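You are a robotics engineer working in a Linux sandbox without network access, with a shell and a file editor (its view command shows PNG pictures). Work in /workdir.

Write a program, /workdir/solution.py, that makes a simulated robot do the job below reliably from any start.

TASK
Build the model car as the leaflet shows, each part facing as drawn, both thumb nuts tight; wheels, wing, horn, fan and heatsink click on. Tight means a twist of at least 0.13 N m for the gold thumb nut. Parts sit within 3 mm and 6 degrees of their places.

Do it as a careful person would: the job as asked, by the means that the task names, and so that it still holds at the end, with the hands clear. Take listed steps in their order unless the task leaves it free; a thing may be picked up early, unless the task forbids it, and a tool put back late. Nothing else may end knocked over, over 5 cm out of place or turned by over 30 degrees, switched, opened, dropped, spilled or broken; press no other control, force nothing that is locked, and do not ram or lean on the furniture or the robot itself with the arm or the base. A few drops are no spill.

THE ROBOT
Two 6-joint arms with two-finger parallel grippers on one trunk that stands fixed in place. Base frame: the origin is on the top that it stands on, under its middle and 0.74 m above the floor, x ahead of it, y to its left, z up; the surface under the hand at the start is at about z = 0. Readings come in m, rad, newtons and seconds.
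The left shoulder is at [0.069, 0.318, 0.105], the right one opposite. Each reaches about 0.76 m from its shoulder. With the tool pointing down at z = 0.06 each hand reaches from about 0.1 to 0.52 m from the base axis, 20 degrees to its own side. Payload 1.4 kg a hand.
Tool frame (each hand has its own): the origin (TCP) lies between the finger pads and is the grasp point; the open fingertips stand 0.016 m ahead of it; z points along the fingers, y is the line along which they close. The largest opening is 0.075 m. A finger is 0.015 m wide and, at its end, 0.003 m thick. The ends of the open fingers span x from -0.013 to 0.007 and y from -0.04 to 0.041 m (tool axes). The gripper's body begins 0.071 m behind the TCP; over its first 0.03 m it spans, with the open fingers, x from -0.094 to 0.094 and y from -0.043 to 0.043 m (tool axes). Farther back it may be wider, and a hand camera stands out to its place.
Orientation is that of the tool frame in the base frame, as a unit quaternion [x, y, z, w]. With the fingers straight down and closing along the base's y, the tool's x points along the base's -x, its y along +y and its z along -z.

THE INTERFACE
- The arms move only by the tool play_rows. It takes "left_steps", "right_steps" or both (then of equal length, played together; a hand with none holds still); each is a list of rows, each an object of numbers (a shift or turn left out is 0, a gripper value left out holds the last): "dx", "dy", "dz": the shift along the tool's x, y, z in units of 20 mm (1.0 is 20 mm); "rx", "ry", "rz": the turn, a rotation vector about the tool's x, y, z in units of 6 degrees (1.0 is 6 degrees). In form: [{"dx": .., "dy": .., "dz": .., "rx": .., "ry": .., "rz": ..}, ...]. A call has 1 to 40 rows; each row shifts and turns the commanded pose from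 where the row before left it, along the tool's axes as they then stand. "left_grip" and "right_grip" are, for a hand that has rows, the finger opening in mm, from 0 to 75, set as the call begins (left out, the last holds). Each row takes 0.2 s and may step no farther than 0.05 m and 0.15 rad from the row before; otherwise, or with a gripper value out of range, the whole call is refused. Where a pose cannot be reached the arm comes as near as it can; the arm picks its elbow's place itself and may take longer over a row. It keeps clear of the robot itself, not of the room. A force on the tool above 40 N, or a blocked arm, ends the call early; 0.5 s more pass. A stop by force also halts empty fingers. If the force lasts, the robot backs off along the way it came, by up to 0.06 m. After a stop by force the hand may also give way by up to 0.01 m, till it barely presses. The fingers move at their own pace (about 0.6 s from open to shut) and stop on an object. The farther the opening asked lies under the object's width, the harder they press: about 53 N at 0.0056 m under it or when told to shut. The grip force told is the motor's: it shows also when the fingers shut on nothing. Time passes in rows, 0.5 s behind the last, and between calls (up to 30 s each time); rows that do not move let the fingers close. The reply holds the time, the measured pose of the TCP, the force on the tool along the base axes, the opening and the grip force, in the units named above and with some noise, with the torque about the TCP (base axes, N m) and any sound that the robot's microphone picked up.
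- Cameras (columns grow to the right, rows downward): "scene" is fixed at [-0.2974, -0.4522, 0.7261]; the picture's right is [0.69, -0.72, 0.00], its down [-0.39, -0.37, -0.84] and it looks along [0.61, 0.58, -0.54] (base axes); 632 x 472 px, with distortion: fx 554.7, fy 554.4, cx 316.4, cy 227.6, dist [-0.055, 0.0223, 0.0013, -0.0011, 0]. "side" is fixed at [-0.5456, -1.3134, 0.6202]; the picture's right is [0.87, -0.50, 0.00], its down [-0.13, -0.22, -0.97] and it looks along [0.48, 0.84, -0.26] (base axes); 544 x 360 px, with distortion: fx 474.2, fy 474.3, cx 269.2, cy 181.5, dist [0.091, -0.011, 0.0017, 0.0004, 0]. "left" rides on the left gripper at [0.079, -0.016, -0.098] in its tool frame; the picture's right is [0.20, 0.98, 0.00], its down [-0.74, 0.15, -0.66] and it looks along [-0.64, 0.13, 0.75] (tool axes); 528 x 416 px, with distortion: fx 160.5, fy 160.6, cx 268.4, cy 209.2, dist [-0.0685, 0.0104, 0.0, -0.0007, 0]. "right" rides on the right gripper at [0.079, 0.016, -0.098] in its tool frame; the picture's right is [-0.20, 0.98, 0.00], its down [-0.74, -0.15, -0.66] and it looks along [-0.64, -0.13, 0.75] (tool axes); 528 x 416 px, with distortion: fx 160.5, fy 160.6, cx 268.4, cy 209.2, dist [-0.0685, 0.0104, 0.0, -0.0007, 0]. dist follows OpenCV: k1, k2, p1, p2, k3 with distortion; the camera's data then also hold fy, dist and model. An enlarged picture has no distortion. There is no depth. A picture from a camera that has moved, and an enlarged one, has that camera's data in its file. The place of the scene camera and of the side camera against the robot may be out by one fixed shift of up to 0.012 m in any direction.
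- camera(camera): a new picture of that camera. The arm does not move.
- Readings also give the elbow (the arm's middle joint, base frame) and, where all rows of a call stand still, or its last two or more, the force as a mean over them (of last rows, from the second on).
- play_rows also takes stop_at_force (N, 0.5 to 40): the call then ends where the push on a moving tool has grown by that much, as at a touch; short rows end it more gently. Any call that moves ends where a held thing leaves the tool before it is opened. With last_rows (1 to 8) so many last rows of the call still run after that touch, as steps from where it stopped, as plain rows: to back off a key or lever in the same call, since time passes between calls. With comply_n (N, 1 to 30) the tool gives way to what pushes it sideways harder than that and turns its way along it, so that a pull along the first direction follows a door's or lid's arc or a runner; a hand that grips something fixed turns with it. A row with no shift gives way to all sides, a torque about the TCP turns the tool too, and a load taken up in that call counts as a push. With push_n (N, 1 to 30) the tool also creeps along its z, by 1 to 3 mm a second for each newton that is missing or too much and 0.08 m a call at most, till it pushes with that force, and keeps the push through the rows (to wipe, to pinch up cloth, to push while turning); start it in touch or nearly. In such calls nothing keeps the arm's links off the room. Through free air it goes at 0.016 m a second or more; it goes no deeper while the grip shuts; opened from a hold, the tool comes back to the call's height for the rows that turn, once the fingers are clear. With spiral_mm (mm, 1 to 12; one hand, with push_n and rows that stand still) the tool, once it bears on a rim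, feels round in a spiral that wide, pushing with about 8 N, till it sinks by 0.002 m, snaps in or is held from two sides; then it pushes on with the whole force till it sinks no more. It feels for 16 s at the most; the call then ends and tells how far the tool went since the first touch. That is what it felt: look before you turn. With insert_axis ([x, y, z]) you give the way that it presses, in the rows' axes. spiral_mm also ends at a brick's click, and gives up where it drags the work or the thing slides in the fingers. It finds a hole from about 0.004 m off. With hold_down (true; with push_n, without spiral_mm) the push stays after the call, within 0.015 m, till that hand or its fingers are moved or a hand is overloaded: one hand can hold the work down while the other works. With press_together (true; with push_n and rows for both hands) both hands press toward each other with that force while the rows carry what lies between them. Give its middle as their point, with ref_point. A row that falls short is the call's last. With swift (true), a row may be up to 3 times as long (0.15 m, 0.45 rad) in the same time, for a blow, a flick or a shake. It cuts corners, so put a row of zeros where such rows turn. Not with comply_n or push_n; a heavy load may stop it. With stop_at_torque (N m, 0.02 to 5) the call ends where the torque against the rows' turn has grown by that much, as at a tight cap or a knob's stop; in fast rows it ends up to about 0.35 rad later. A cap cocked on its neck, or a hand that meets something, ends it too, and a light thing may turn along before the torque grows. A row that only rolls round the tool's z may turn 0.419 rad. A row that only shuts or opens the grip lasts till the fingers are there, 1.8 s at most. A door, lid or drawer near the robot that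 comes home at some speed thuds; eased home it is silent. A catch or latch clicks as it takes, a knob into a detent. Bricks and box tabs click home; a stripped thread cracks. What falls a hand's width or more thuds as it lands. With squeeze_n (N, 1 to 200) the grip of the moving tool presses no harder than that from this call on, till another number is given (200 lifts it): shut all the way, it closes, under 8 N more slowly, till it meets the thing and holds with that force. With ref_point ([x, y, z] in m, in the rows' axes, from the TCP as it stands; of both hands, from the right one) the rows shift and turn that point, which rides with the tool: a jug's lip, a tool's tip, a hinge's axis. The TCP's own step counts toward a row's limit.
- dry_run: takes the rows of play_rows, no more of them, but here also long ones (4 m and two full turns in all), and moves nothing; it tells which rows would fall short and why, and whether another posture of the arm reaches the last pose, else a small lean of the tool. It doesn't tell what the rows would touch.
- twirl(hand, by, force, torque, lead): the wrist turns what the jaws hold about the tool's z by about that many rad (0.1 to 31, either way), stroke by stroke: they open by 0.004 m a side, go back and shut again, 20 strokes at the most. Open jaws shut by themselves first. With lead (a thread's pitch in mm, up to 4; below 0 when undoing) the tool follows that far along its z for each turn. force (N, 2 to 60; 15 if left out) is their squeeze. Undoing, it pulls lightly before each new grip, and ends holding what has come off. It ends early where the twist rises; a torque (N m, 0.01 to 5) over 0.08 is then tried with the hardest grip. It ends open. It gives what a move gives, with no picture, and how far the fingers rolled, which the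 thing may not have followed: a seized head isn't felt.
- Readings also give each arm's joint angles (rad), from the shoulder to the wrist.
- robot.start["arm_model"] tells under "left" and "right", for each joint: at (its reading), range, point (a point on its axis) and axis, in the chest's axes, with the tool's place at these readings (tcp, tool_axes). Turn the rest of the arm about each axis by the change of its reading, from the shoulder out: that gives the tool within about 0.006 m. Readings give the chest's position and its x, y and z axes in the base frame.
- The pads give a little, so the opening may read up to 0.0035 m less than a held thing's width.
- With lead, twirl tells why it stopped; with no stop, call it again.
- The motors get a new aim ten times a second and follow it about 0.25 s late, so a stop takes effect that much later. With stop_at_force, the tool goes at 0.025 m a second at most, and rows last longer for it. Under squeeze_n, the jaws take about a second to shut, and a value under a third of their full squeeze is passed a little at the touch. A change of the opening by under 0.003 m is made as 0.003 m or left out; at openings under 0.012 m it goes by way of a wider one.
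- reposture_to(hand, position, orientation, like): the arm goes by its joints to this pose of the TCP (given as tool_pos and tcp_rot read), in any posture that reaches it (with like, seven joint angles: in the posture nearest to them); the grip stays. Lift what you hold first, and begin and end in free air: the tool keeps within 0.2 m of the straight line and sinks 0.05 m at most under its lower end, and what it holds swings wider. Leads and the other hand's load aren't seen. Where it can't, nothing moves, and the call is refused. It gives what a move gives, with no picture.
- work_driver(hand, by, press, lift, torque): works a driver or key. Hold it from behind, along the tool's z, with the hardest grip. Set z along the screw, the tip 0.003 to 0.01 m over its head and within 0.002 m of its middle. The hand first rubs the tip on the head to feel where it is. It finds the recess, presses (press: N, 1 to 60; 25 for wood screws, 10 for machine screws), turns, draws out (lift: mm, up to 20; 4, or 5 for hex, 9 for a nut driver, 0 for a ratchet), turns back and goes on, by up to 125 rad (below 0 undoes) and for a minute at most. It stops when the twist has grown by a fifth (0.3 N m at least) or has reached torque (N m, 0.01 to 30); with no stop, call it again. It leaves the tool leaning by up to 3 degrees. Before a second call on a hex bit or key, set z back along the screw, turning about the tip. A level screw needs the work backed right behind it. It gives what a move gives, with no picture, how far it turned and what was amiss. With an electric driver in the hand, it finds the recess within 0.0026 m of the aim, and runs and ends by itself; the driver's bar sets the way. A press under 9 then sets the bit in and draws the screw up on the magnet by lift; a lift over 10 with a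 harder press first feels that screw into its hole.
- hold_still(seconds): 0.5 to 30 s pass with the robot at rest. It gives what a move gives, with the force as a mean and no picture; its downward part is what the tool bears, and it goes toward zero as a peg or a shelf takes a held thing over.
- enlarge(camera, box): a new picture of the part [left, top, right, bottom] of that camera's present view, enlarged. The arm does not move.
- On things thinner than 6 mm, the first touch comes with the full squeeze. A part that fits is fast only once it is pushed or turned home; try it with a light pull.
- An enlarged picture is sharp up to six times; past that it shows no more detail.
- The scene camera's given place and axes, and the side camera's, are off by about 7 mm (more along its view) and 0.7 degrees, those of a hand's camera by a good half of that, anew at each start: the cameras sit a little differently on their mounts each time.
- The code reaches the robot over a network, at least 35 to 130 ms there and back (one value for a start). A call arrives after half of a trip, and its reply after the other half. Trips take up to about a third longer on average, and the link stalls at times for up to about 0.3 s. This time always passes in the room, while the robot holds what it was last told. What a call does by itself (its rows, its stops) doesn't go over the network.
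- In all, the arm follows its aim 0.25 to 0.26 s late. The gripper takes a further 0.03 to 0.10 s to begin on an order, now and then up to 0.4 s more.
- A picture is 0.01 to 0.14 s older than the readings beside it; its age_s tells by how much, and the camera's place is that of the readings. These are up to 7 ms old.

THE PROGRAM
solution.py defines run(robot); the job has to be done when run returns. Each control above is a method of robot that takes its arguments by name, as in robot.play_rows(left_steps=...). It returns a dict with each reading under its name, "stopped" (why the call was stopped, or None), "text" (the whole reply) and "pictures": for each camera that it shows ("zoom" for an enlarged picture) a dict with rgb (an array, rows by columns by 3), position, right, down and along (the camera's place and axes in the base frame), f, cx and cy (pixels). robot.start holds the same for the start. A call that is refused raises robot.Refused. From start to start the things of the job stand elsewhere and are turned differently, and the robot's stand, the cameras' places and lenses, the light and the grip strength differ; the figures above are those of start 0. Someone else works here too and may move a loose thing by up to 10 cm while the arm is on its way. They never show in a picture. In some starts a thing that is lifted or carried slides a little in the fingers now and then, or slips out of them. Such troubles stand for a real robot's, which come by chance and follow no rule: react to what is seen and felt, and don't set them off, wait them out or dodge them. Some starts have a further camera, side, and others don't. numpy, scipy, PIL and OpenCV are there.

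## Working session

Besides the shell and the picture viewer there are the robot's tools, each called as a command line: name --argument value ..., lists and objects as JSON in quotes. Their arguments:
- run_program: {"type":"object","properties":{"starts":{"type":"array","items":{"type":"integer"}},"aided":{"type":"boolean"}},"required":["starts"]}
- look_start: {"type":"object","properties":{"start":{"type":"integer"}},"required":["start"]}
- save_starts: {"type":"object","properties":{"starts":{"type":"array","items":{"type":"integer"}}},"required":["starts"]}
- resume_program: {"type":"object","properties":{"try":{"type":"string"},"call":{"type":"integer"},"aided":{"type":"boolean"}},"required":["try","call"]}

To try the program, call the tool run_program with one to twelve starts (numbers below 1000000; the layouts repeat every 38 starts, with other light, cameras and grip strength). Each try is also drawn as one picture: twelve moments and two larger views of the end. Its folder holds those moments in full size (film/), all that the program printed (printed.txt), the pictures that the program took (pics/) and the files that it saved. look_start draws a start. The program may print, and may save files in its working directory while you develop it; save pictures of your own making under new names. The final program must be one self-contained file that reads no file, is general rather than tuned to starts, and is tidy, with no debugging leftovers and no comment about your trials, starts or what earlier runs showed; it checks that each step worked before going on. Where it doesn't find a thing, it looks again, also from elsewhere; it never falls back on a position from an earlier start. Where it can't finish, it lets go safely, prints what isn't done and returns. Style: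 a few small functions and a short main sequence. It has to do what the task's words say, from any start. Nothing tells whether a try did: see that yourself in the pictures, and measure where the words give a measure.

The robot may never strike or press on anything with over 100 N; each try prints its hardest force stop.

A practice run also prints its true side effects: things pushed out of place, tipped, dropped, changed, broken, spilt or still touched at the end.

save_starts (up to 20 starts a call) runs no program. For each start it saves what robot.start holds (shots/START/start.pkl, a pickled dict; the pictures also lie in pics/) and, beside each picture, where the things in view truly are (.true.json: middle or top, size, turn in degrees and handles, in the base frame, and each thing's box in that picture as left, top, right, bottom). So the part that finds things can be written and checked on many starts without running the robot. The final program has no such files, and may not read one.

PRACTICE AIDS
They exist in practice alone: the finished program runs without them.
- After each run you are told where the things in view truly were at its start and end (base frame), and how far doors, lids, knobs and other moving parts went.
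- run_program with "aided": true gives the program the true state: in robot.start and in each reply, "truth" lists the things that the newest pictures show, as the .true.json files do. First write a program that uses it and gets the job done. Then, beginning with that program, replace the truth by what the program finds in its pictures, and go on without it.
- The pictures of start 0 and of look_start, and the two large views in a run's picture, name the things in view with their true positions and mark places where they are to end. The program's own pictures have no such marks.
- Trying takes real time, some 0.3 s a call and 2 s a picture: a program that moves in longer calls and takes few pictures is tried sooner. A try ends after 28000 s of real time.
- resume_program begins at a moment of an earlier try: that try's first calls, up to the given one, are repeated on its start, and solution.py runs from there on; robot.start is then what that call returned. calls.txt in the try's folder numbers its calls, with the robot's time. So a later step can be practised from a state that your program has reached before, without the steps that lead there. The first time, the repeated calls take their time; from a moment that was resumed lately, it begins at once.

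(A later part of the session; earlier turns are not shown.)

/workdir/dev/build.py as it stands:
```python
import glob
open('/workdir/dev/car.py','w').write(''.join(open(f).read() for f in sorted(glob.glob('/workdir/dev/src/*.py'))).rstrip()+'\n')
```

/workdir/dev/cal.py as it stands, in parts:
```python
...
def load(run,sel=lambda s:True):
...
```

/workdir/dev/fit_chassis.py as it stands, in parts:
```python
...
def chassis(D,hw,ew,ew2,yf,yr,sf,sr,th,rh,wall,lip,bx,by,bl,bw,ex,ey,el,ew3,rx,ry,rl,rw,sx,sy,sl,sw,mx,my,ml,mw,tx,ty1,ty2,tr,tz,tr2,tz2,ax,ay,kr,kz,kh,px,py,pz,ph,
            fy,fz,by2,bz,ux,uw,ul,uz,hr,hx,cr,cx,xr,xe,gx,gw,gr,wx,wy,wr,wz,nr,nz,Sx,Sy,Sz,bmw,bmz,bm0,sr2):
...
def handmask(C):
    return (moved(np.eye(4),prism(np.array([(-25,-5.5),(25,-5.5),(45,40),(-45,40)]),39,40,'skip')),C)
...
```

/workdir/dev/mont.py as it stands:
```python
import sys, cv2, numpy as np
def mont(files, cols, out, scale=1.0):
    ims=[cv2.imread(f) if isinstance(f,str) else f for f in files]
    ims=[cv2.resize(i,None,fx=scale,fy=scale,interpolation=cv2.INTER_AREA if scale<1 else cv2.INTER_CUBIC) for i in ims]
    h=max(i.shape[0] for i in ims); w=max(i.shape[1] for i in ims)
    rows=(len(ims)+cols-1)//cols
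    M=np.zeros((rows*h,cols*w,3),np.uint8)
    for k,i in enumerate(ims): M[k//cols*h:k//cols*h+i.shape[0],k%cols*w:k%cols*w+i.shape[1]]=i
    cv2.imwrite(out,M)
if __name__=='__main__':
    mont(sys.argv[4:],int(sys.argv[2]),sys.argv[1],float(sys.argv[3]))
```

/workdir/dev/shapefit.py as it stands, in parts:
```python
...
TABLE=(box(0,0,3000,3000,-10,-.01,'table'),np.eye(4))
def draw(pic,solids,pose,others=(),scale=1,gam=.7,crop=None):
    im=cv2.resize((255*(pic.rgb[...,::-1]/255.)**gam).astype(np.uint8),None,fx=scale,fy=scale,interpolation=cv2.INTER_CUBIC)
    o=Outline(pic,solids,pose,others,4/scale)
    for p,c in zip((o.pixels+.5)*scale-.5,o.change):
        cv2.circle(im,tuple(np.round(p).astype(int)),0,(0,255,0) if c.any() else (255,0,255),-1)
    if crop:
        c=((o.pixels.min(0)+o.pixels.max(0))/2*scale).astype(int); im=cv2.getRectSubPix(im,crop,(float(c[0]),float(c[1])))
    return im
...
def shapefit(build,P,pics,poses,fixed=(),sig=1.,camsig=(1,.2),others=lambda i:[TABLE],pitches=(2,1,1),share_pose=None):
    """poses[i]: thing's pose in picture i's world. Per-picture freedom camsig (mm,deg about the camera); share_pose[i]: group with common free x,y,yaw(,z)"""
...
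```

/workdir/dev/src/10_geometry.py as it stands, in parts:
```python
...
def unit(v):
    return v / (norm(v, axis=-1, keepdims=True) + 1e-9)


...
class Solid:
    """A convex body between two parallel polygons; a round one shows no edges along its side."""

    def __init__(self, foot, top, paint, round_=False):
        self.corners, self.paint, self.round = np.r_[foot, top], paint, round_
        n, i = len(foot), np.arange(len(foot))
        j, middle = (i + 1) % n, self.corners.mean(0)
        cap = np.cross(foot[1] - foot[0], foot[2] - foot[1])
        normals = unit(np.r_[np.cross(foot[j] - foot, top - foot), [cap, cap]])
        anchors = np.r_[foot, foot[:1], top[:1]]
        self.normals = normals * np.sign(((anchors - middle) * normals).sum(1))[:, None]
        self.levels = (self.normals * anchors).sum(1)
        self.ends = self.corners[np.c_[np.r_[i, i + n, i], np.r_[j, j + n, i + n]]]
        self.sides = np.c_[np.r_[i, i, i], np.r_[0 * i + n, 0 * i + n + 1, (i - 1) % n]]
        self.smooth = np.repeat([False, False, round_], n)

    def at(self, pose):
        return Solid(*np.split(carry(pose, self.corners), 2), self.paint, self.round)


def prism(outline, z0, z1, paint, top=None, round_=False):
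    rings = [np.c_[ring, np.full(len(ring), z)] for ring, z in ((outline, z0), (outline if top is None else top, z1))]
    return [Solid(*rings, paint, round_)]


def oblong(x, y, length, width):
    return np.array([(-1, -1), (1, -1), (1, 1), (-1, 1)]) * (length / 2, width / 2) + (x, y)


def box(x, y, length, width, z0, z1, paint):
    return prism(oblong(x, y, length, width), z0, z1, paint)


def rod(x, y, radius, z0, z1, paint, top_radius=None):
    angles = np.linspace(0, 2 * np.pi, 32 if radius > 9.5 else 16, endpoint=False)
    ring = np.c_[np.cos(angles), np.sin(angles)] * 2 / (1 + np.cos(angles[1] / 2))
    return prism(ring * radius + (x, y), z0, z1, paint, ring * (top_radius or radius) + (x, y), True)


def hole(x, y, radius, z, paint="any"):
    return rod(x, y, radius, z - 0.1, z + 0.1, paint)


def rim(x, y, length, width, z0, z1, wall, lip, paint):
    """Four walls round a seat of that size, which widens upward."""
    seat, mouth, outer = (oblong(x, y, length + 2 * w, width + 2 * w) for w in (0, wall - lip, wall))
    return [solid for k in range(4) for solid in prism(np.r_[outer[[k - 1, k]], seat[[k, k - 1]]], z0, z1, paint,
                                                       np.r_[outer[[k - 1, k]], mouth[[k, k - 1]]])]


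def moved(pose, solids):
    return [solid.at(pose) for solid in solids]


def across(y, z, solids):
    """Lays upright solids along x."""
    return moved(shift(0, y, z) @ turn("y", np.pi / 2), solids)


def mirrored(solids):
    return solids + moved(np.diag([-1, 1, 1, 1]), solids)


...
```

View /workdir/start0/pics/000_scene.png

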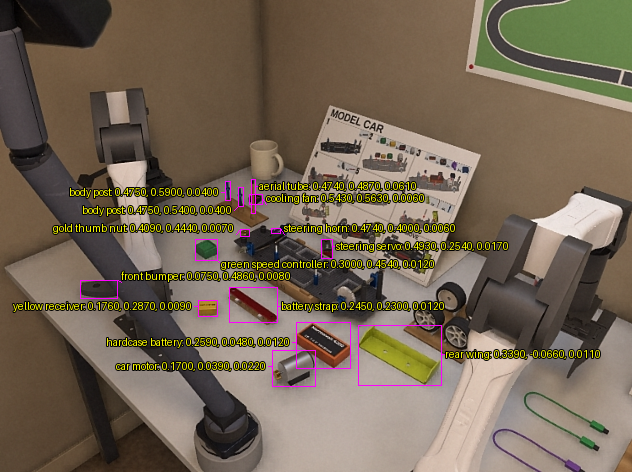

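View /workdir/pics/m.png

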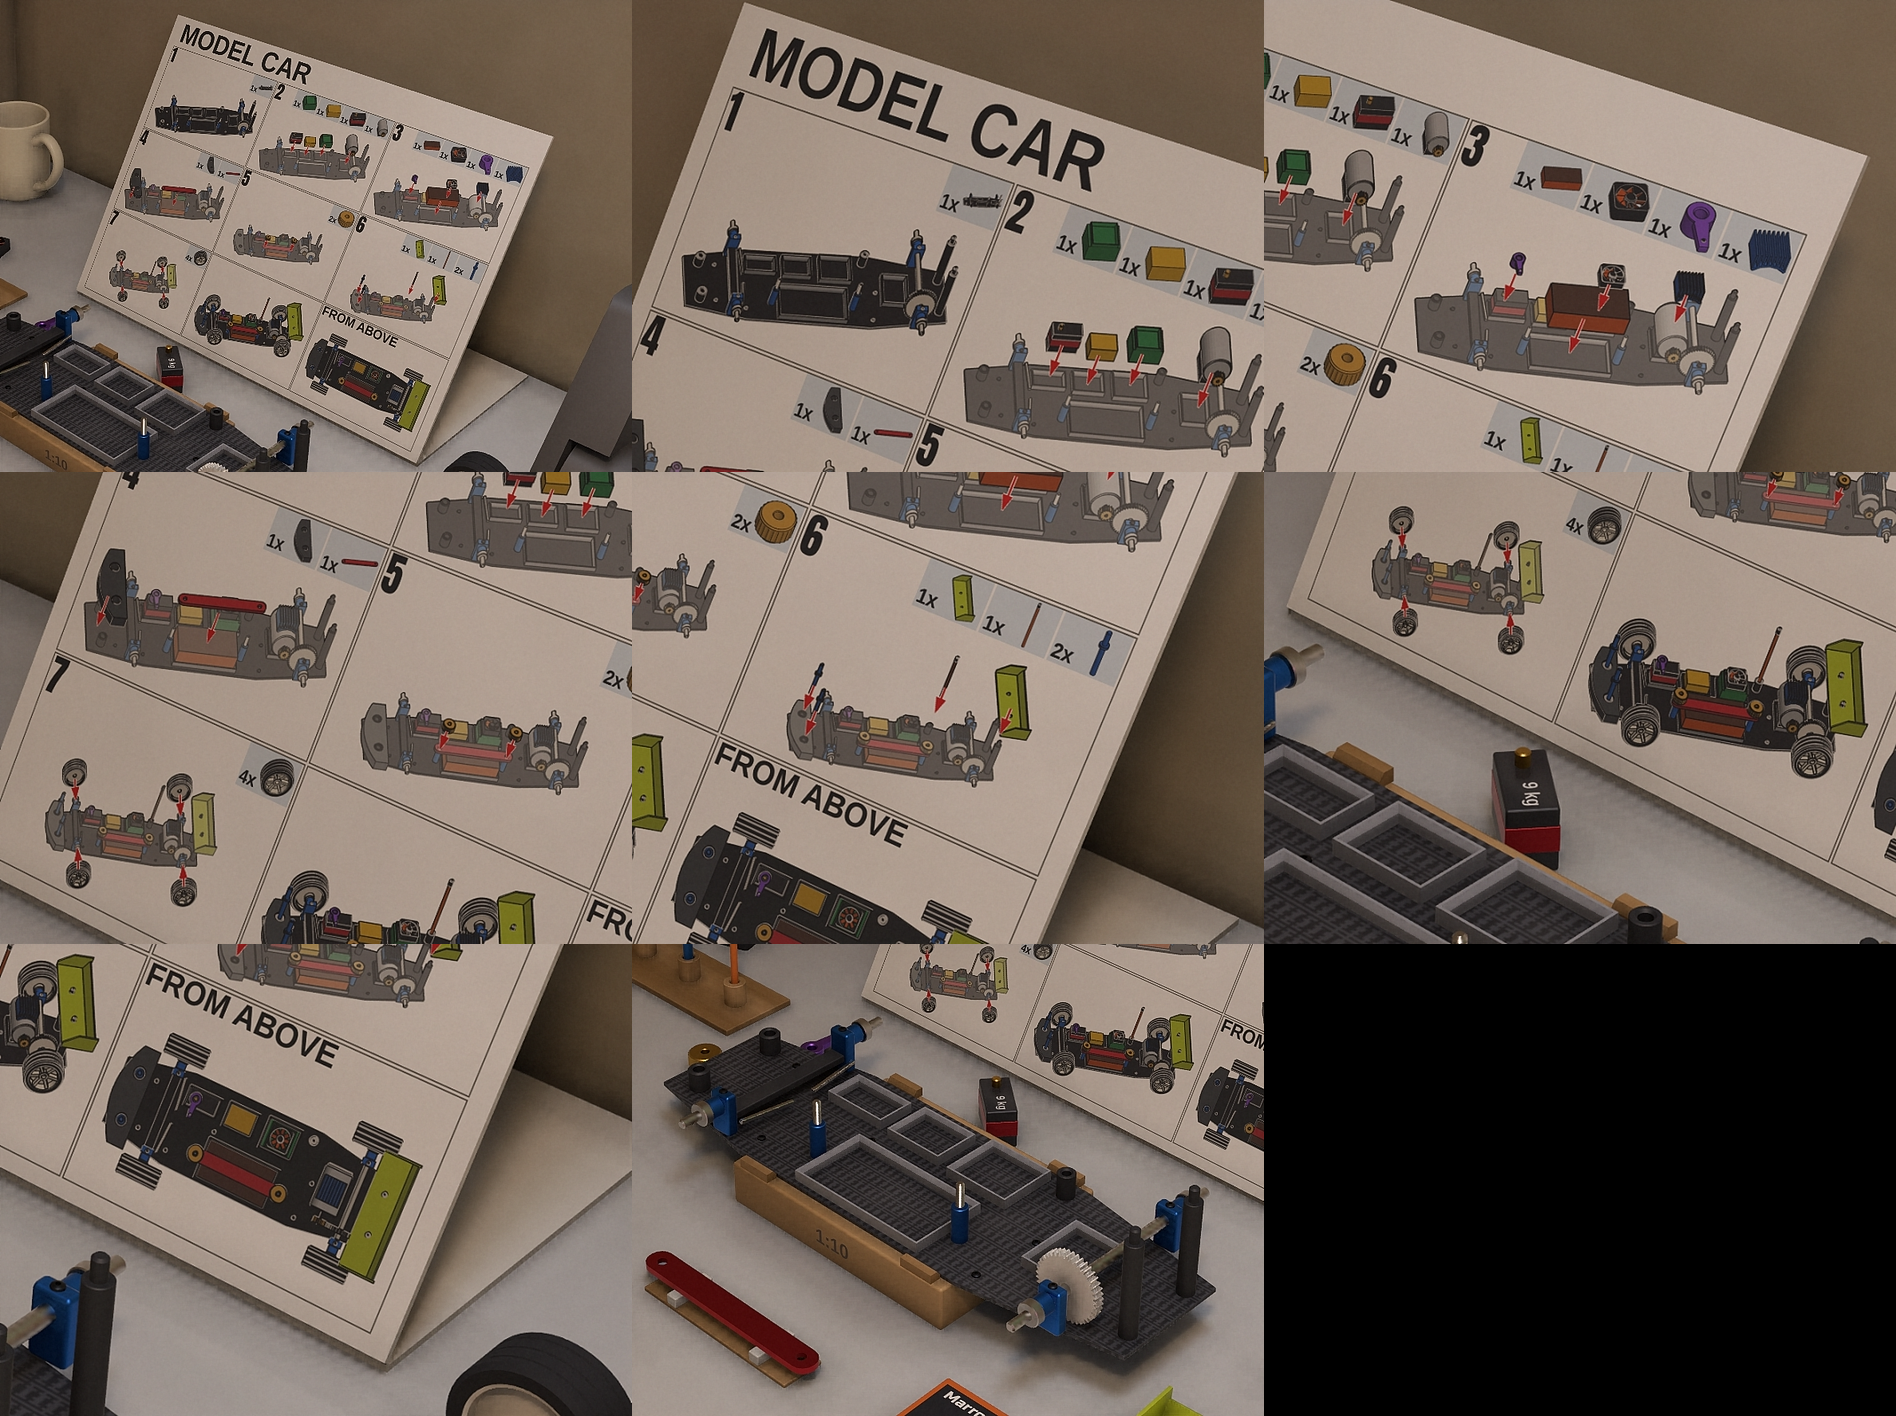

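```bash
cd /workdir; export OMP_NUM_THREADS=1 OPENBLAS_NUM_THREADS=1; cat > dev/t1.py <<'E'
from cal import *
from fit_chassis import chassis,handmask
P=pickle.load(open('dev/chassis.pkl','rb'))[0]; print(P)
pics=load('009_start0'); print([(i,p.tag,round(p.focal[0])) for i,p in enumerate(pics)][::5])
mont([draw(pics[i],chassis(**P),np.eye(4),[TABLE],1) for i in (0,6,12,18,24,30,36,42,48)],3,'pics/m.png')
E
python3 dev/t1.py
```

```text
{'D': 33.31, 'hw': 57.39, 'ew': 42.5, 'ew2': 39.64, 'yf': 183.69, 'yr': -200.35, 'sf': 94.08, 'sr': -95.6, 'th': 5.86, 'rh': 6.43, 'wall': 2.82, 'lip': 0.04, 'bx': -28.14, 'by': -6.82, 'bl': 97.06, 'bw': 47.91, 'ex': 32.2, 'ey': -42.76, 'el': 41.2, 'ew3': 35.04, 'rx': 31.81, 'ry': 14.54, 'rl': 38.32, 'rw': 27.5, 'sx': 31.72, 'sy': 69.32, 'sl': 42.23, 'sw': 21.39, 'mx': 2.83, 'my': -128.31, 'ml': 31.55, 'mw': 40.9, 'tx': -28.15, 'ty1': 53.16, 'ty2': -67.03, 'tr': 4.84, 'tz': 54.49, 'tr2': 2.39, 'tz2': 70.83, 'ax': 46.78, 'ay': -83.12, 'kr': 5.85, 'kz': 47.56, 'kh': 2.53, 'px': 30.51, 'py': 162.98, 'pz': 45.06, 'ph': 3.82, 'sr2': 3.67, 'fy': 114.23, 'fz': 52.44, 'by2': -157.43, 'bz': 52.65, 'ux': 50.54, 'uw': 6.32, 'ul': 15.09, 'uz': 59.21, 'hr': 5.84, 'hx': 64.83, 'cr': 7.25, 'cx': 70.37, 'xr': 0.02, 'xe': 86.57, 'gx': -36.27, 'gw': 6.37, 'gr': 21.83, 'wx': 25.31, 'wy': -190.69, 'wr': 5.2, 'wz': 94.61, 'nr': 5.3, 'nz': 96.75, 'Sx': 133.4, 'Sy': 177.79, 'Sz': 0.0, 'bmw': 13.93, 'bmz': 48.14, 'bm0': 47.7}
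[(0, ('ch', array([0.39, 0.39, 0.04])), 324), (5, ('ch', array([0.33, 0.34, 0.05])), 354), (10, ('ch', array([0.46, 0.34, 0.05])), 389), (15, ('ch', array([0.42, 0.28, 0.04])), 326), (20, ('ch', array([0.43, 0.17, 0.04])), 388), (25, ('ch', array([0.36, 0.28, 0.05])), 327), (30, ('ch', array([0.36, 0.17, 0.05])), 299), (35, ('ch', array([0.39, 0.1 , 0.04])), 470), (40, ('ch', array([0.33, 0.07, 0.05])), 353), (45, ('ch', array([0.45, 0.07, 0.05])), 430), (50, ('ch', array([0.39, 0.04, 0.09])), 299), (55, ('fingers', 75), 466)]
```

View /workdir/pics/m.png

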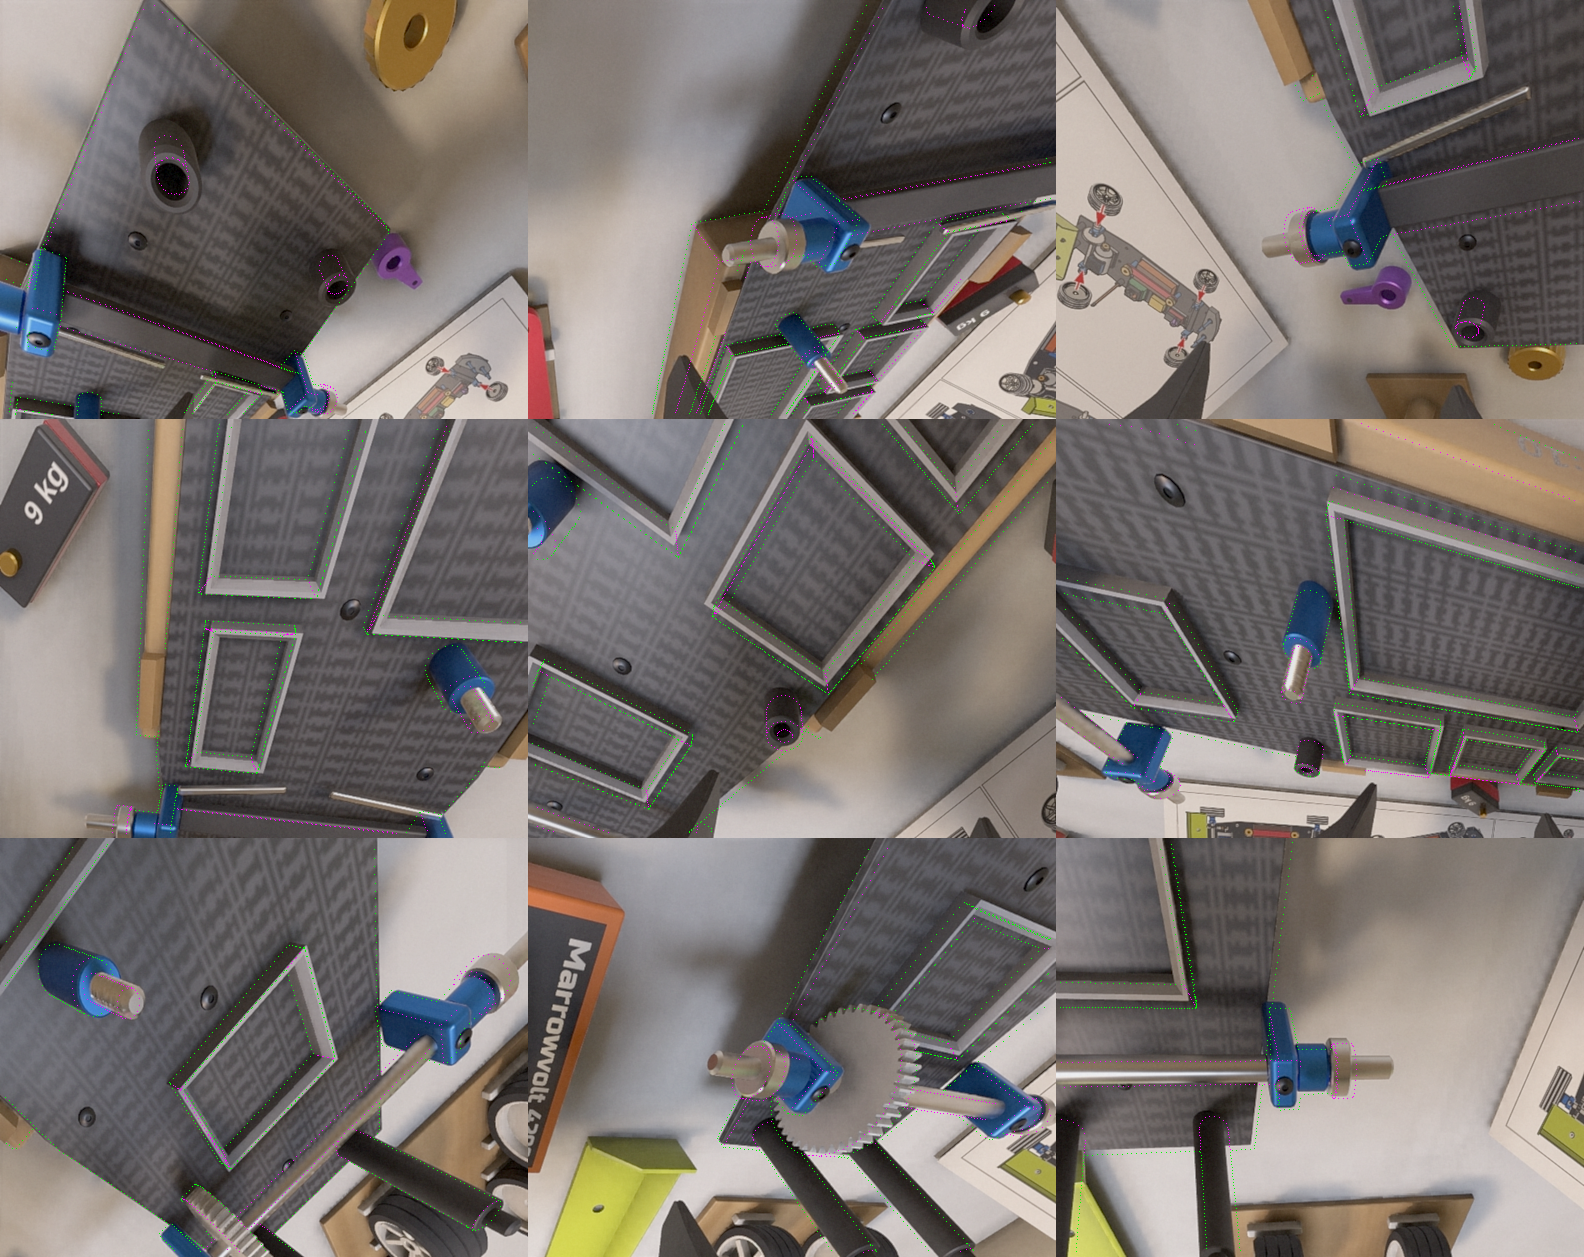

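```bash
cd /workdir; export OMP_NUM_THREADS=1 OPENBLAS_NUM_THREADS=1; python3 - <<'E'
import re
s=open('dev/src/10_geometry.py').read()
s=s.replace('''"""A convex body between two parallel polygons; a round one shows no edges along its side."""''','''"""A convex body between two polygons; a round one shows no edges along its side."""''')
s=s.replace('''        cap = np.cross(foot[1] - foot[0], foot[2] - foot[1])
        normals = unit(np.r_[np.cross(foot[j] - foot, top - foot), [cap, cap]])''','''        caps = [np.cross(ring[1] - ring[0], ring[2] - ring[1]) for ring in (foot, top)]
        normals = unit(np.r_[np.cross(foot[j] - foot, top - foot), caps])''')
a=s.index('def rim('); b=s.index('def moved(')
s=s[:a]+'''def rim(x, y, length, width, profile, paint):
    """Four walls round a seat of that size; the profile gives (distance from the seat, height)."""
    rings = np.array([np.c_[oblong(x, y, length + 2 * out, width + 2 * out), np.full(4, z)] for out, z in profile])
    return [Solid(rings[:, k - 1], rings[:, k], paint) for k in range(4)]


'''+s[b:]
open('dev/src/10_geometry.py','w').write(s)
E
python3 dev/build.py
cat > dev/fit2.py <<'E'
from cal import *
from fit_chassis import handmask
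def chassis(D,hw,ew,ew2,yf,yr,sf,sr,th,rh,h1,wall,lip,bx,by,bl,bw,ex,ey,el,ew3,rx,ry,rl,rw,sx,sy,sl,sw,mx,my,ml,mw,tx,ty1,ty2,tr,tz,tr2,tz2,ax,ay,kr,kz,kh,px,py,pz,ph,
            fy,fz,by2,ux,uw,ul,uz,hr,hx,cr,cx,xr,xe,gx,gw,gr,wx,wy,wr,wz,nr,nz,Sx,Sy,bmw,bmz,bm0,sr2,Sz,rr,bmy):
    s=prism(np.array([(-ew2,yr),(ew2,yr),(hw,sr),(hw,sf),(ew,yf),(-ew,yf),(-hw,sf),(-hw,sr)]),D-th,D,'deck')
    for b in ((bx,by,bw,bl),(ex,ey,ew3,el),(rx,ry,rw,rl),(sx,sy,sw,sl),(mx,my,mw,ml)): s+=rim(*b,[(0,D),(0,D+h1),(wall-lip,D+rh),(wall,D+rh),(wall,D)],'rim')
    for y in (ty1,ty2): s+=rod(tx,y,tr,D,tz,'blue')+rod(tx,y,tr2,tz,tz2,'steel')
    s+=rod(ax,ay,kr,D,kz,'black')+hole(ax,ay,kh,kz)+mirrored(rod(px,py,sr2,D,pz,'black')+hole(px,py,ph,pz))
    for y in (fy,by2):
        s+=mirrored(box(ux,y,uw,ul,D,uz,'blue')+across(y,fz,rod(0,0,hr,ux,hx,'blue')+rod(0,0,cr,hx,cx,'steel')+rod(0,0,xr,cx,xe,'steel')))
    s+=across(by2,fz,rod(0,0,gr,gx-gw/2,gx+gw/2,'white')+rod(0,0,rr,-50,50,'steel'))+box(0,bmy,96,bmw,bm0,bmz,'black')
    s+=mirrored(rod(wx,wy,wr,D,wz,'black')+rod(wx,wy,nr,wz,nz,'black'))+box(0,0,Sx,Sy,0,Sz,'wood')
    for y in (-70,70): s+=mirrored(box(hw+4.5,y,8,30,Sz,D+3,'skip'))
    return s
if __name__=='__main__':
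    import os,inspect
    P=pickle.load(open('dev/chassis.pkl','rb'))[0]
    P.update(th=3,h1=3.5,lip=.6,wall=3,sr2=6.5,xr=3,xe=87,nr=3,wz=100,nz=106,uw=8,ul=16,uz=60,bm0=44,bmz=48,Sz=30,rr=3,bmy=114.2,kh=3.2)
    P={k:P[k] for k in inspect.signature(chassis).parameters}
    pics=load('009_start0',lambda s:s['tag'][0]=='ch')+load('005_start0')[1::2]
    poses=[np.eye(4)]*len(pics)
    if os.path.exists('dev/chassis2.pkl'): P,poses=pickle.load(open('dev/chassis2.pkl','rb'))
    if len(sys.argv)>2: P.update(eval(sys.argv[2]))
    P,poses=shapefit(chassis,P,pics,poses,fixed=('D',),sig=1,camsig=(.6,.2),others=lambda i:[TABLE,handmask(pics[i].pose)],pitches=eval(sys.argv[1]))
    pickle.dump((P,poses),open('dev/chassis2.pkl','wb'))
    mont([draw(pics[i],chassis(**P),poses[i],[TABLE],1) for i in (0,6,12,24,30,42,48,51,53)],3,'pics/m.png')
E
time python3 dev/fit2.py "(3,2,1.5,1,1)"
```

```text
hw=57.99 ew=42.26 ew2=40.18 yf=183.88 yr=-199.09 sf=92.48~0.2 sr=-92.32~0.2 th=2.54 rh=6.96 h1=4.39 wall=3.26 lip=-0.05 bx=-28.27 by=-6.51 bl=95.73 bw=47.21 ex=31.30 ey=-41.85 el=41.15 ew3=35.11 rx=31.29 ry=14.69 rl=37.20 rw=27.04 sx=31.31 sy=69.21 sl=41.17 sw=20.97 mx=2.07 my=-126.62 ml=31.14 mw=41.17 tx=-28.27 ty1=53.02 ty2=-66.07 tr=4.81 tz=57.23 tr2=2.56 tz2=72.13 ax=46.36 ay=-82.28 kr=5.68 kz=49.65 kh=2.77 px=30.32 py=162.01 pz=47.27 ph=3.75 fy=113.56 fz=54.38 by2=-155.84 ux=50.32 uw=6.04 ul=15.16 uz=61.34 hr=5.90 hx=64.63 cr=7.31 cx=70.24 xr=0.11 xe=84.80 gx=-36.32 gw=6.10 gr=21.67 wx=25.22 wy=-189.11 wr=5.37 wz=96.35 nr=2.94 nz=104.51 Sx=132.44 Sy=175.88 bmw=11.54 bmz=46.77 bm0=46.80 sr2=6.93 Sz=29.37 rr=3.48 bmy=113.41 | share 0.69
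real	2m2.577s
user	1m53.137s
sys	0m9.338s
```

View /workdir/pics/m.png

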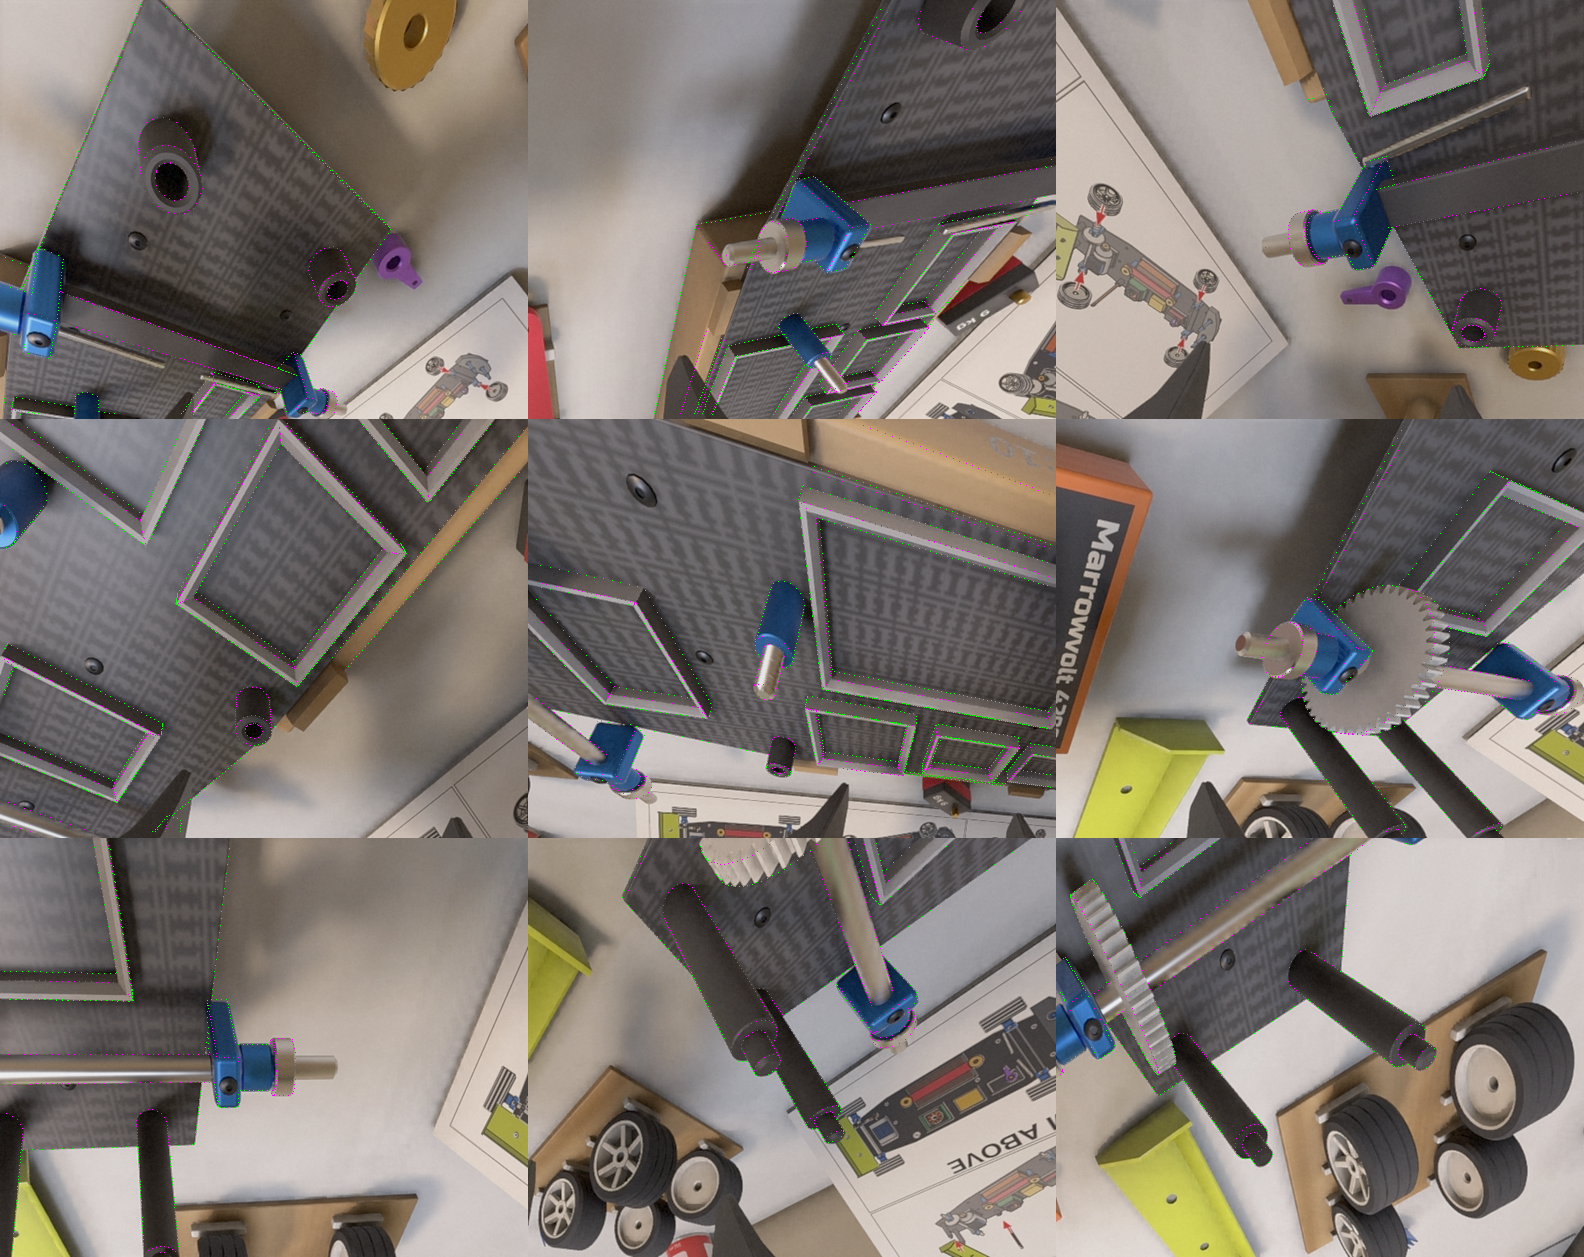

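```bash
cd /workdir
python3 - <<'E'
import json,numpy as np
L=json.load(open('dev/layouts.json'))
k=list(L)[0] if isinstance(L,dict) else 0
print(type(L),len(L)); print(json.dumps(L[k])[:900])
E
cat shots/0/pics/000_scene.true.json | head -c 900
```

```text
<class 'dict'> 38
[{"name": "car motor", "centre": [0.17, 0.039, 0.022], "size": [0.036, 0.068, 0.044], "yaw": -103.0, "tilt": 0, "foot_top_z": [0.0, 0.044]}, {"name": "steering servo", "centre": [0.493, 0.254, 0.017], "size": [0.04, 0.02, 0.034], "yaw": -130.0, "tilt": 0, "foot_top_z": [0.0, 0.034], "box": [76, 250, 102, 264]}, {"name": "yellow receiver", "centre": [0.176, 0.287, 0.009], "size": [0.036, 0.026, 0.017], "yaw": 139.0, "tilt": 0, "foot_top_z": [0.0, 0.017], "box": [-4, 73, 6, 104]}, {"name": "green speed controller", "centre": [0.3, 0.454, 0.012], "size": [0.04, 0.034, 0.024], "yaw": -92.0, "tilt": 0, "foot_top_z": [0.0, 0.024], "box": [139, 189, 176, 221]}, {"name": "hardcase battery", "centre": [0.259, 0.048, 0.012], "size": [0.094, 0.046, 0.024], "yaw": -89.0, "tilt": 0, "foot_top_z": [0.0, 0.024]}, {"name": "battery strap", "centre": [0.245, 0.23, 0.012], "size": [0.138, 0.017, 0.004], "
{"time_s": 0.0, "things": [{"name": "car motor", "centre": [0.17, 0.039, 0.022], "size": [0.036, 0.068, 0.044], "yaw": -103.0, "tilt": 0, "foot_top_z": [0.0, 0.044], "box": [272, 350, 315, 386]}, {"name": "steering servo", "centre": [0.493, 0.254, 0.017], "size": [0.04, 0.02, 0.034], "yaw": -130.0, "tilt": 0, "foot_top_z": [0.0, 0.034], "box": [321, 239, 332, 258]}, {"name": "yellow receiver", "centre": [0.176, 0.287, 0.009], "size": [0.036, 0.026, 0.017], "yaw": 139.0, "tilt": 0, "foot_top_z": [0.0, 0.017], "box": [198, 300, 217, 316]}, {"name": "green speed controller", "centre": [0.3, 0.454, 0.012], "size": [0.04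, 0.034, 0.024], "yaw": -92.0, "tilt": 0, "foot_top_z": [0.0, 0.024], "box": [195, 239, 217, 260]}, {"name": "hardcase battery", "centre": [0.259, 0.048, 0.012], "size": [0.094, 0.046, 0.024], "yaw": -89.0, "tilt": 0, "foot_top_z": [0.0, 0.024], "box": [296, 322, 350, 368]}, {
```

```bash
cd /workdir; python3 - <<'E'
import json,numpy as np,cv2
L=json.load(open('dev/layouts.json'))
from collections import defaultdict
D=defaultdict(list)
col={}
im=np.full((1300,900,3),255,np.uint8)
rng=np.random.default_rng(0)
for k,T in L.items():
    st=[t for t in T if t['name']=='battery strap']
    for t in T:
        c=np.array(t['centre'][:2]); d=min(np.hypot(*(c-[.06,.3])),np.hypot(*(c-[.06,-.3])))
        D[t['name']].append((round(d*1000),int(k)))
        if st and not any(w in t['name'] for w in ('cable','rig','wheel','post','aerial','strap')):
            r=c-np.array(st[0]['centre'][:2])+[-.145,0]
            cv2.circle(im,(int(450+r[0]*1000),int(650-r[1]*1000)),4,col.setdefault(t['name'],tuple(int(v) for v in rng.integers(0,220,3))),-1)
for n,v in D.items(): print(n,len(v),sorted(v)[::-1][:7])
cv2.rectangle(im,(450-58,650-184),(450+58,650+199),(0,0,0),1)
for i,(n,c) in enumerate(col.items()): cv2.putText(im,n,(700,20+18*i),0,.45,c,1)
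cv2.imwrite('pics/m.png',im[100:1150].copy()); 
print({k:(round(t['centre'][0]+.145,3),t['centre'][1]) for k,T in L.items() for t in T if t['name']=='battery strap'})
E
```

```text
car motor 38 [(554, 15), (477, 27), (469, 32), (378, 11), (308, 22), (306, 19), (301, 25)]
steering servo 37 [(659, 17), (574, 29), (454, 32), (452, 4), (442, 36), (435, 25), (435, 0)]
yellow receiver 37 [(745, 10), (628, 8), (617, 9), (526, 31), (492, 22), (459, 17), (427, 18)]
green speed controller 38 [(689, 10), (604, 4), (573, 19), (572, 26), (551, 14), (549, 16), (537, 23)]
hardcase battery 38 [(406, 29), (323, 16), (321, 0), (314, 15), (314, 5), (305, 19), (294, 12)]
battery strap 38 [(327, 37), (327, 36), (327, 23), (327, 18), (327, 15), (327, 7), (327, 2)]
front bumper 37 [(635, 22), (598, 29), (593, 8), (584, 9), (520, 12), (517, 27), (515, 17)]
body post 75 [(642, 10), (605, 10), (605, 8), (572, 32), (569, 22), (569, 8), (569, 5)]
aerial tube 38 [(567, 10), (534, 8), (504, 22), (504, 5), (496, 32), (477, 20), (477, 17)]
motor heatsink 35 [(646, 14), (559, 17), (545, 24), (516, 2), (503, 23), (452, 37), (435, 13)]
steering horn 33 [(492, 9), (489, 5), (488, 3), (463, 12), (461, 22), (453, 8), (446, 37)]
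cooling fan 34 [(633, 25), (584, 10), (565, 11), (550, 0), (542, 4), (534, 5), (500, 35)]
gold thumb nut 69 [(643, 10), (641, 20), (573, 32), (560, 6), (555, 29), (550, 25), (531, 8)]
rear wing 38 [(544, 36), (401, 5), (397, 8), (387, 9), (384, 17), (378, 29), (364, 0)]
car wheel 23 [(543, 13), (518, 4), (477, 13), (462, 37), (461, 22), (461, 5), (449, 34)]
{'0': (0.39, 0.23), '1': (0.39, 0.03), '2': (0.39, 0.03), '3': (0.39, -0.07), '4': (0.39, 0.23), '5': (0.39, 0.33), '6': (0.39, 0.13), '7': (0.39, 0.03), '8': (0.39, 0.38), '9': (0.39, 0.28), '10': (0.39, 0.43), '11': (0.39, 0.23), '12': (0.29, 0.38), '13': (0.39, 0.28), '14': (0.39, -0.07), '15': (0.39, 0.03), '16': (0.39, 0.13), '17': (0.39, 0.28), '18': (0.39, 0.03), '19': (0.39, -0.07), '20': (0.39, 0.28), '21': (0.39, -0.07), '22': (0.39, 0.33), '23': (0.39, 0.03), '24': (0.387, 0.029), '25': (0.39, 0.23), '26': (0.29, 0.33), '27': (0.34, 0.329), '28': (0.39, 0.23), '29': (0.39, 0.23), '30': (0.39, -0.07), '31': (0.39, -0.07), '32': (0.34, 0.38), '33': (0.34, -0.02), '34': (0.39, 0.23), '35': (0.39, 0.13), '36': (0.39, 0.03), '37': (0.39, 0.03)}
```

View /workdir/pics/m.png

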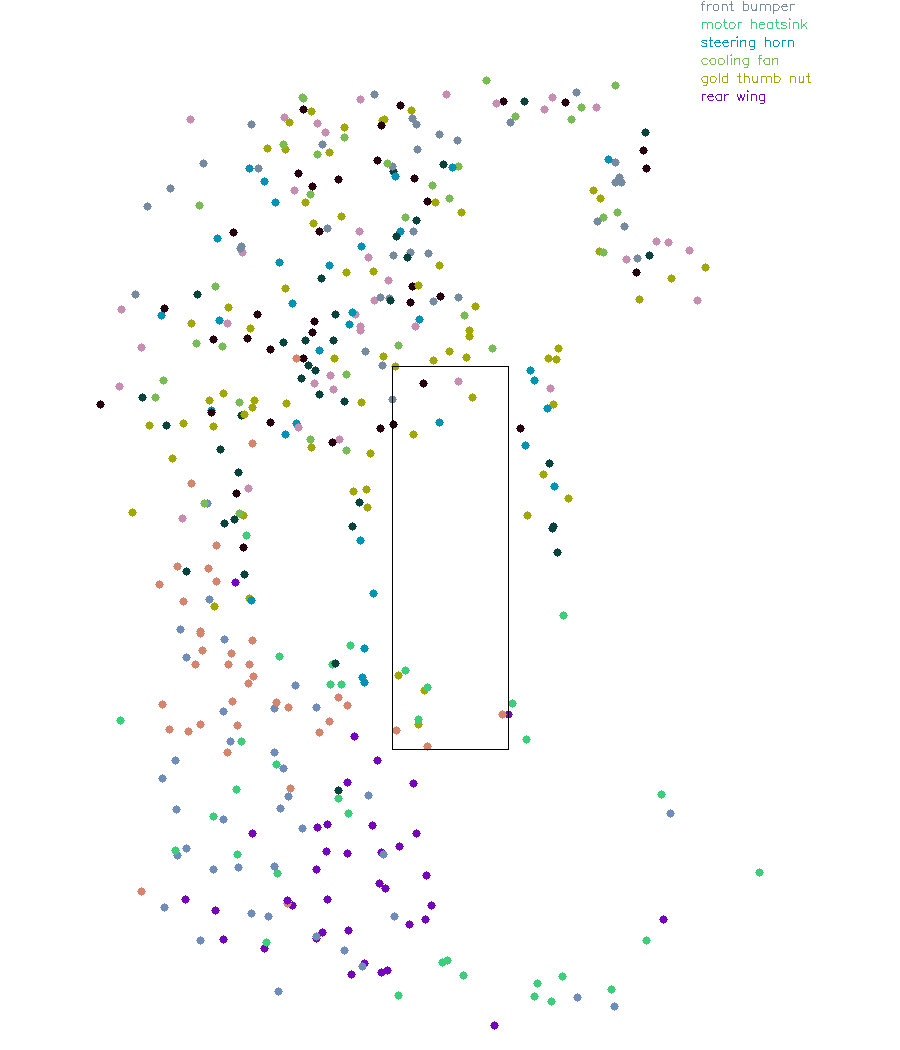

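```bash
cd /workdir; python3 - <<'E'
import json,numpy as np,cv2
L=json.load(open('dev/layouts.json'))
for k,T in L.items():
    st=[t for t in T if t['name']=='battery strap'][0]
    for t in T:
        r=(np.array(t['centre'][:2])-np.array(st['centre'][:2])+[-.145,0])*1000
        if abs(r[0])<72 and -215<r[1]<200: print(k,t['name'],r.round(),t['centre'][2],t['yaw'],t['tilt'])
print({k:[(t['yaw'],t['centre'][2]) for t in T if t['name']=='battery strap'][0] for k,T in L.items()})
print([(k,t['name'],t['tilt']) for k,T in L.items() for t in T if t['tilt']>4 and 'wheel' not in t['name']])
E
```

```text
3 gold thumb nut [-67. 194.] 0.007 -104.0 0
4 motor heatsink [ -45. -120.] 0.009 -72.0 0
5 hardcase battery [ -54. -180.] 0.012 109.0 0
7 yellow receiver [-27. 167.] 0.009 107.0 0
8 gold thumb nut [ 16. 193.] 0.007 -134.0 0
8 rear wing [  58. -164.] 0.011 178.0 0
9 gold thumb nut [-55. 184.] 0.007 -76.0 0
12 hardcase battery [  52. -164.] 0.012 53.0 0
14 gold thumb nut [ -1. 199.] 0.007 -45.0 0
15 gold thumb nut [-17. 190.] 0.007 8.0 0
18 yellow receiver [ 70. 122.] 0.009 174.0 0
18 gold thumb nut [ -32. -174.] 0.007 -149.0 0
19 gold thumb nut [ 22. 153.] 0.007 -48.0 0
25 front bumper [-58. 151.] 0.008 163.0 0
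29 green speed controller [  8. 169.] 0.012 154.0 0
29 hardcase battery [ -23. -196.] 0.012 11.0 0
30 motor heatsink [  62. -153.] 0.009 158.0 0
30 gold thumb nut [ -52. -125.] 0.007 -26.0 0
31 front bumper [-68. 185.] 0.008 177.0 0
31 gold thumb nut [ -26. -140.] 0.007 22.0 0
32 yellow receiver [-57. 126.] 0.009 146.0 0
33 motor heatsink [ -23. -137.] 0.009 -89.0 0
34 steering horn [-11. 128.] 0.006 164.0 0
35 gold thumb nut [-37. 116.] 0.007 142.0 0
36 yellow receiver [-70. 122.] 0.009 -23.0 0
36 motor heatsink [ -32. -169.] 0.009 134.0 0
{'0': (-90.0, 0.012), '1': (-90.0, 0.012), '2': (-90.0, 0.012), '3': (-90.0, 0.012), '4': (-90.0, 0.012), '5': (-90.0, 0.012), '6': (-90.0, 0.012), '7': (-90.0, 0.012), '8': (-90.0, 0.012), '9': (-90.0, 0.012), '10': (-90.0, 0.012), '11': (-90.0, 0.012), '12': (-90.0, 0.012), '13': (-90.0, 0.012), '14': (-90.0, 0.012), '15': (-90.0, 0.012), '16': (-90.0, 0.012), '17': (-90.0, 0.012), '18': (-90.0, 0.012), '19': (-90.0, 0.012), '20': (-90.0, 0.012), '21': (-90.0, 0.012), '22': (-90.0, 0.012), '23': (-90.0, 0.012), '24': (-92.0, 0.012), '25': (-90.0, 0.012), '26': (-90.0, 0.012), '27': (-87.0, 0.012), '28': (-90.0, 0.012), '29': (-90.0, 0.012), '30': (-90.0, 0.012), '31': (-90.0, 0.012), '32': (-90.0, 0.012), '33': (-90.0, 0.012), '34': (-90.0, 0.012), '35': (-90.0, 0.012), '36': (-90.0, 0.012), '37': (-90.0, 0.012)}
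[]
```

```bash
cd /workdir; python3 - <<'E'
import json,numpy as np,cv2,sys
sys.path.insert(0,'dev')
from mont import mont
ims=[]
for k,n in ((7,'receiver'),(19,'nut'),(29,'speed'),(31,'nut'),(33,'heatsink'),(34,'horn'),(12,'battery'),(8,'wing'),(35,'nut')):
    im=cv2.imread(f'shots/{k}/pics/000_scene.png'); T=json.load(open(f'shots/{k}/pics/000_scene.true.json'))['things']
    st=[t for t in T if 'strap' in t['name']]
    for t in T:
        if n in t['name'] and 'box' in t: b=t['box']; cv2.rectangle(im,(b[0]-3,b[1]-3),(b[2]+3,b[3]+3),(255,0,255),1)
    c=np.array(st[0]['box']).reshape(2,2).mean(0) if st and 'box' in st[0] else np.array([300,250])
    im=cv2.getRectSubPix(im,(300,220),(float(c[0]+45),float(c[1]-25)))
    cv2.putText(im,f'{k} {n}',(3,12),0,.4,(0,255,255),1); ims.append(im)
mont(ims,3,'pics/m.png',2)
E
```

```text
(no output)
```

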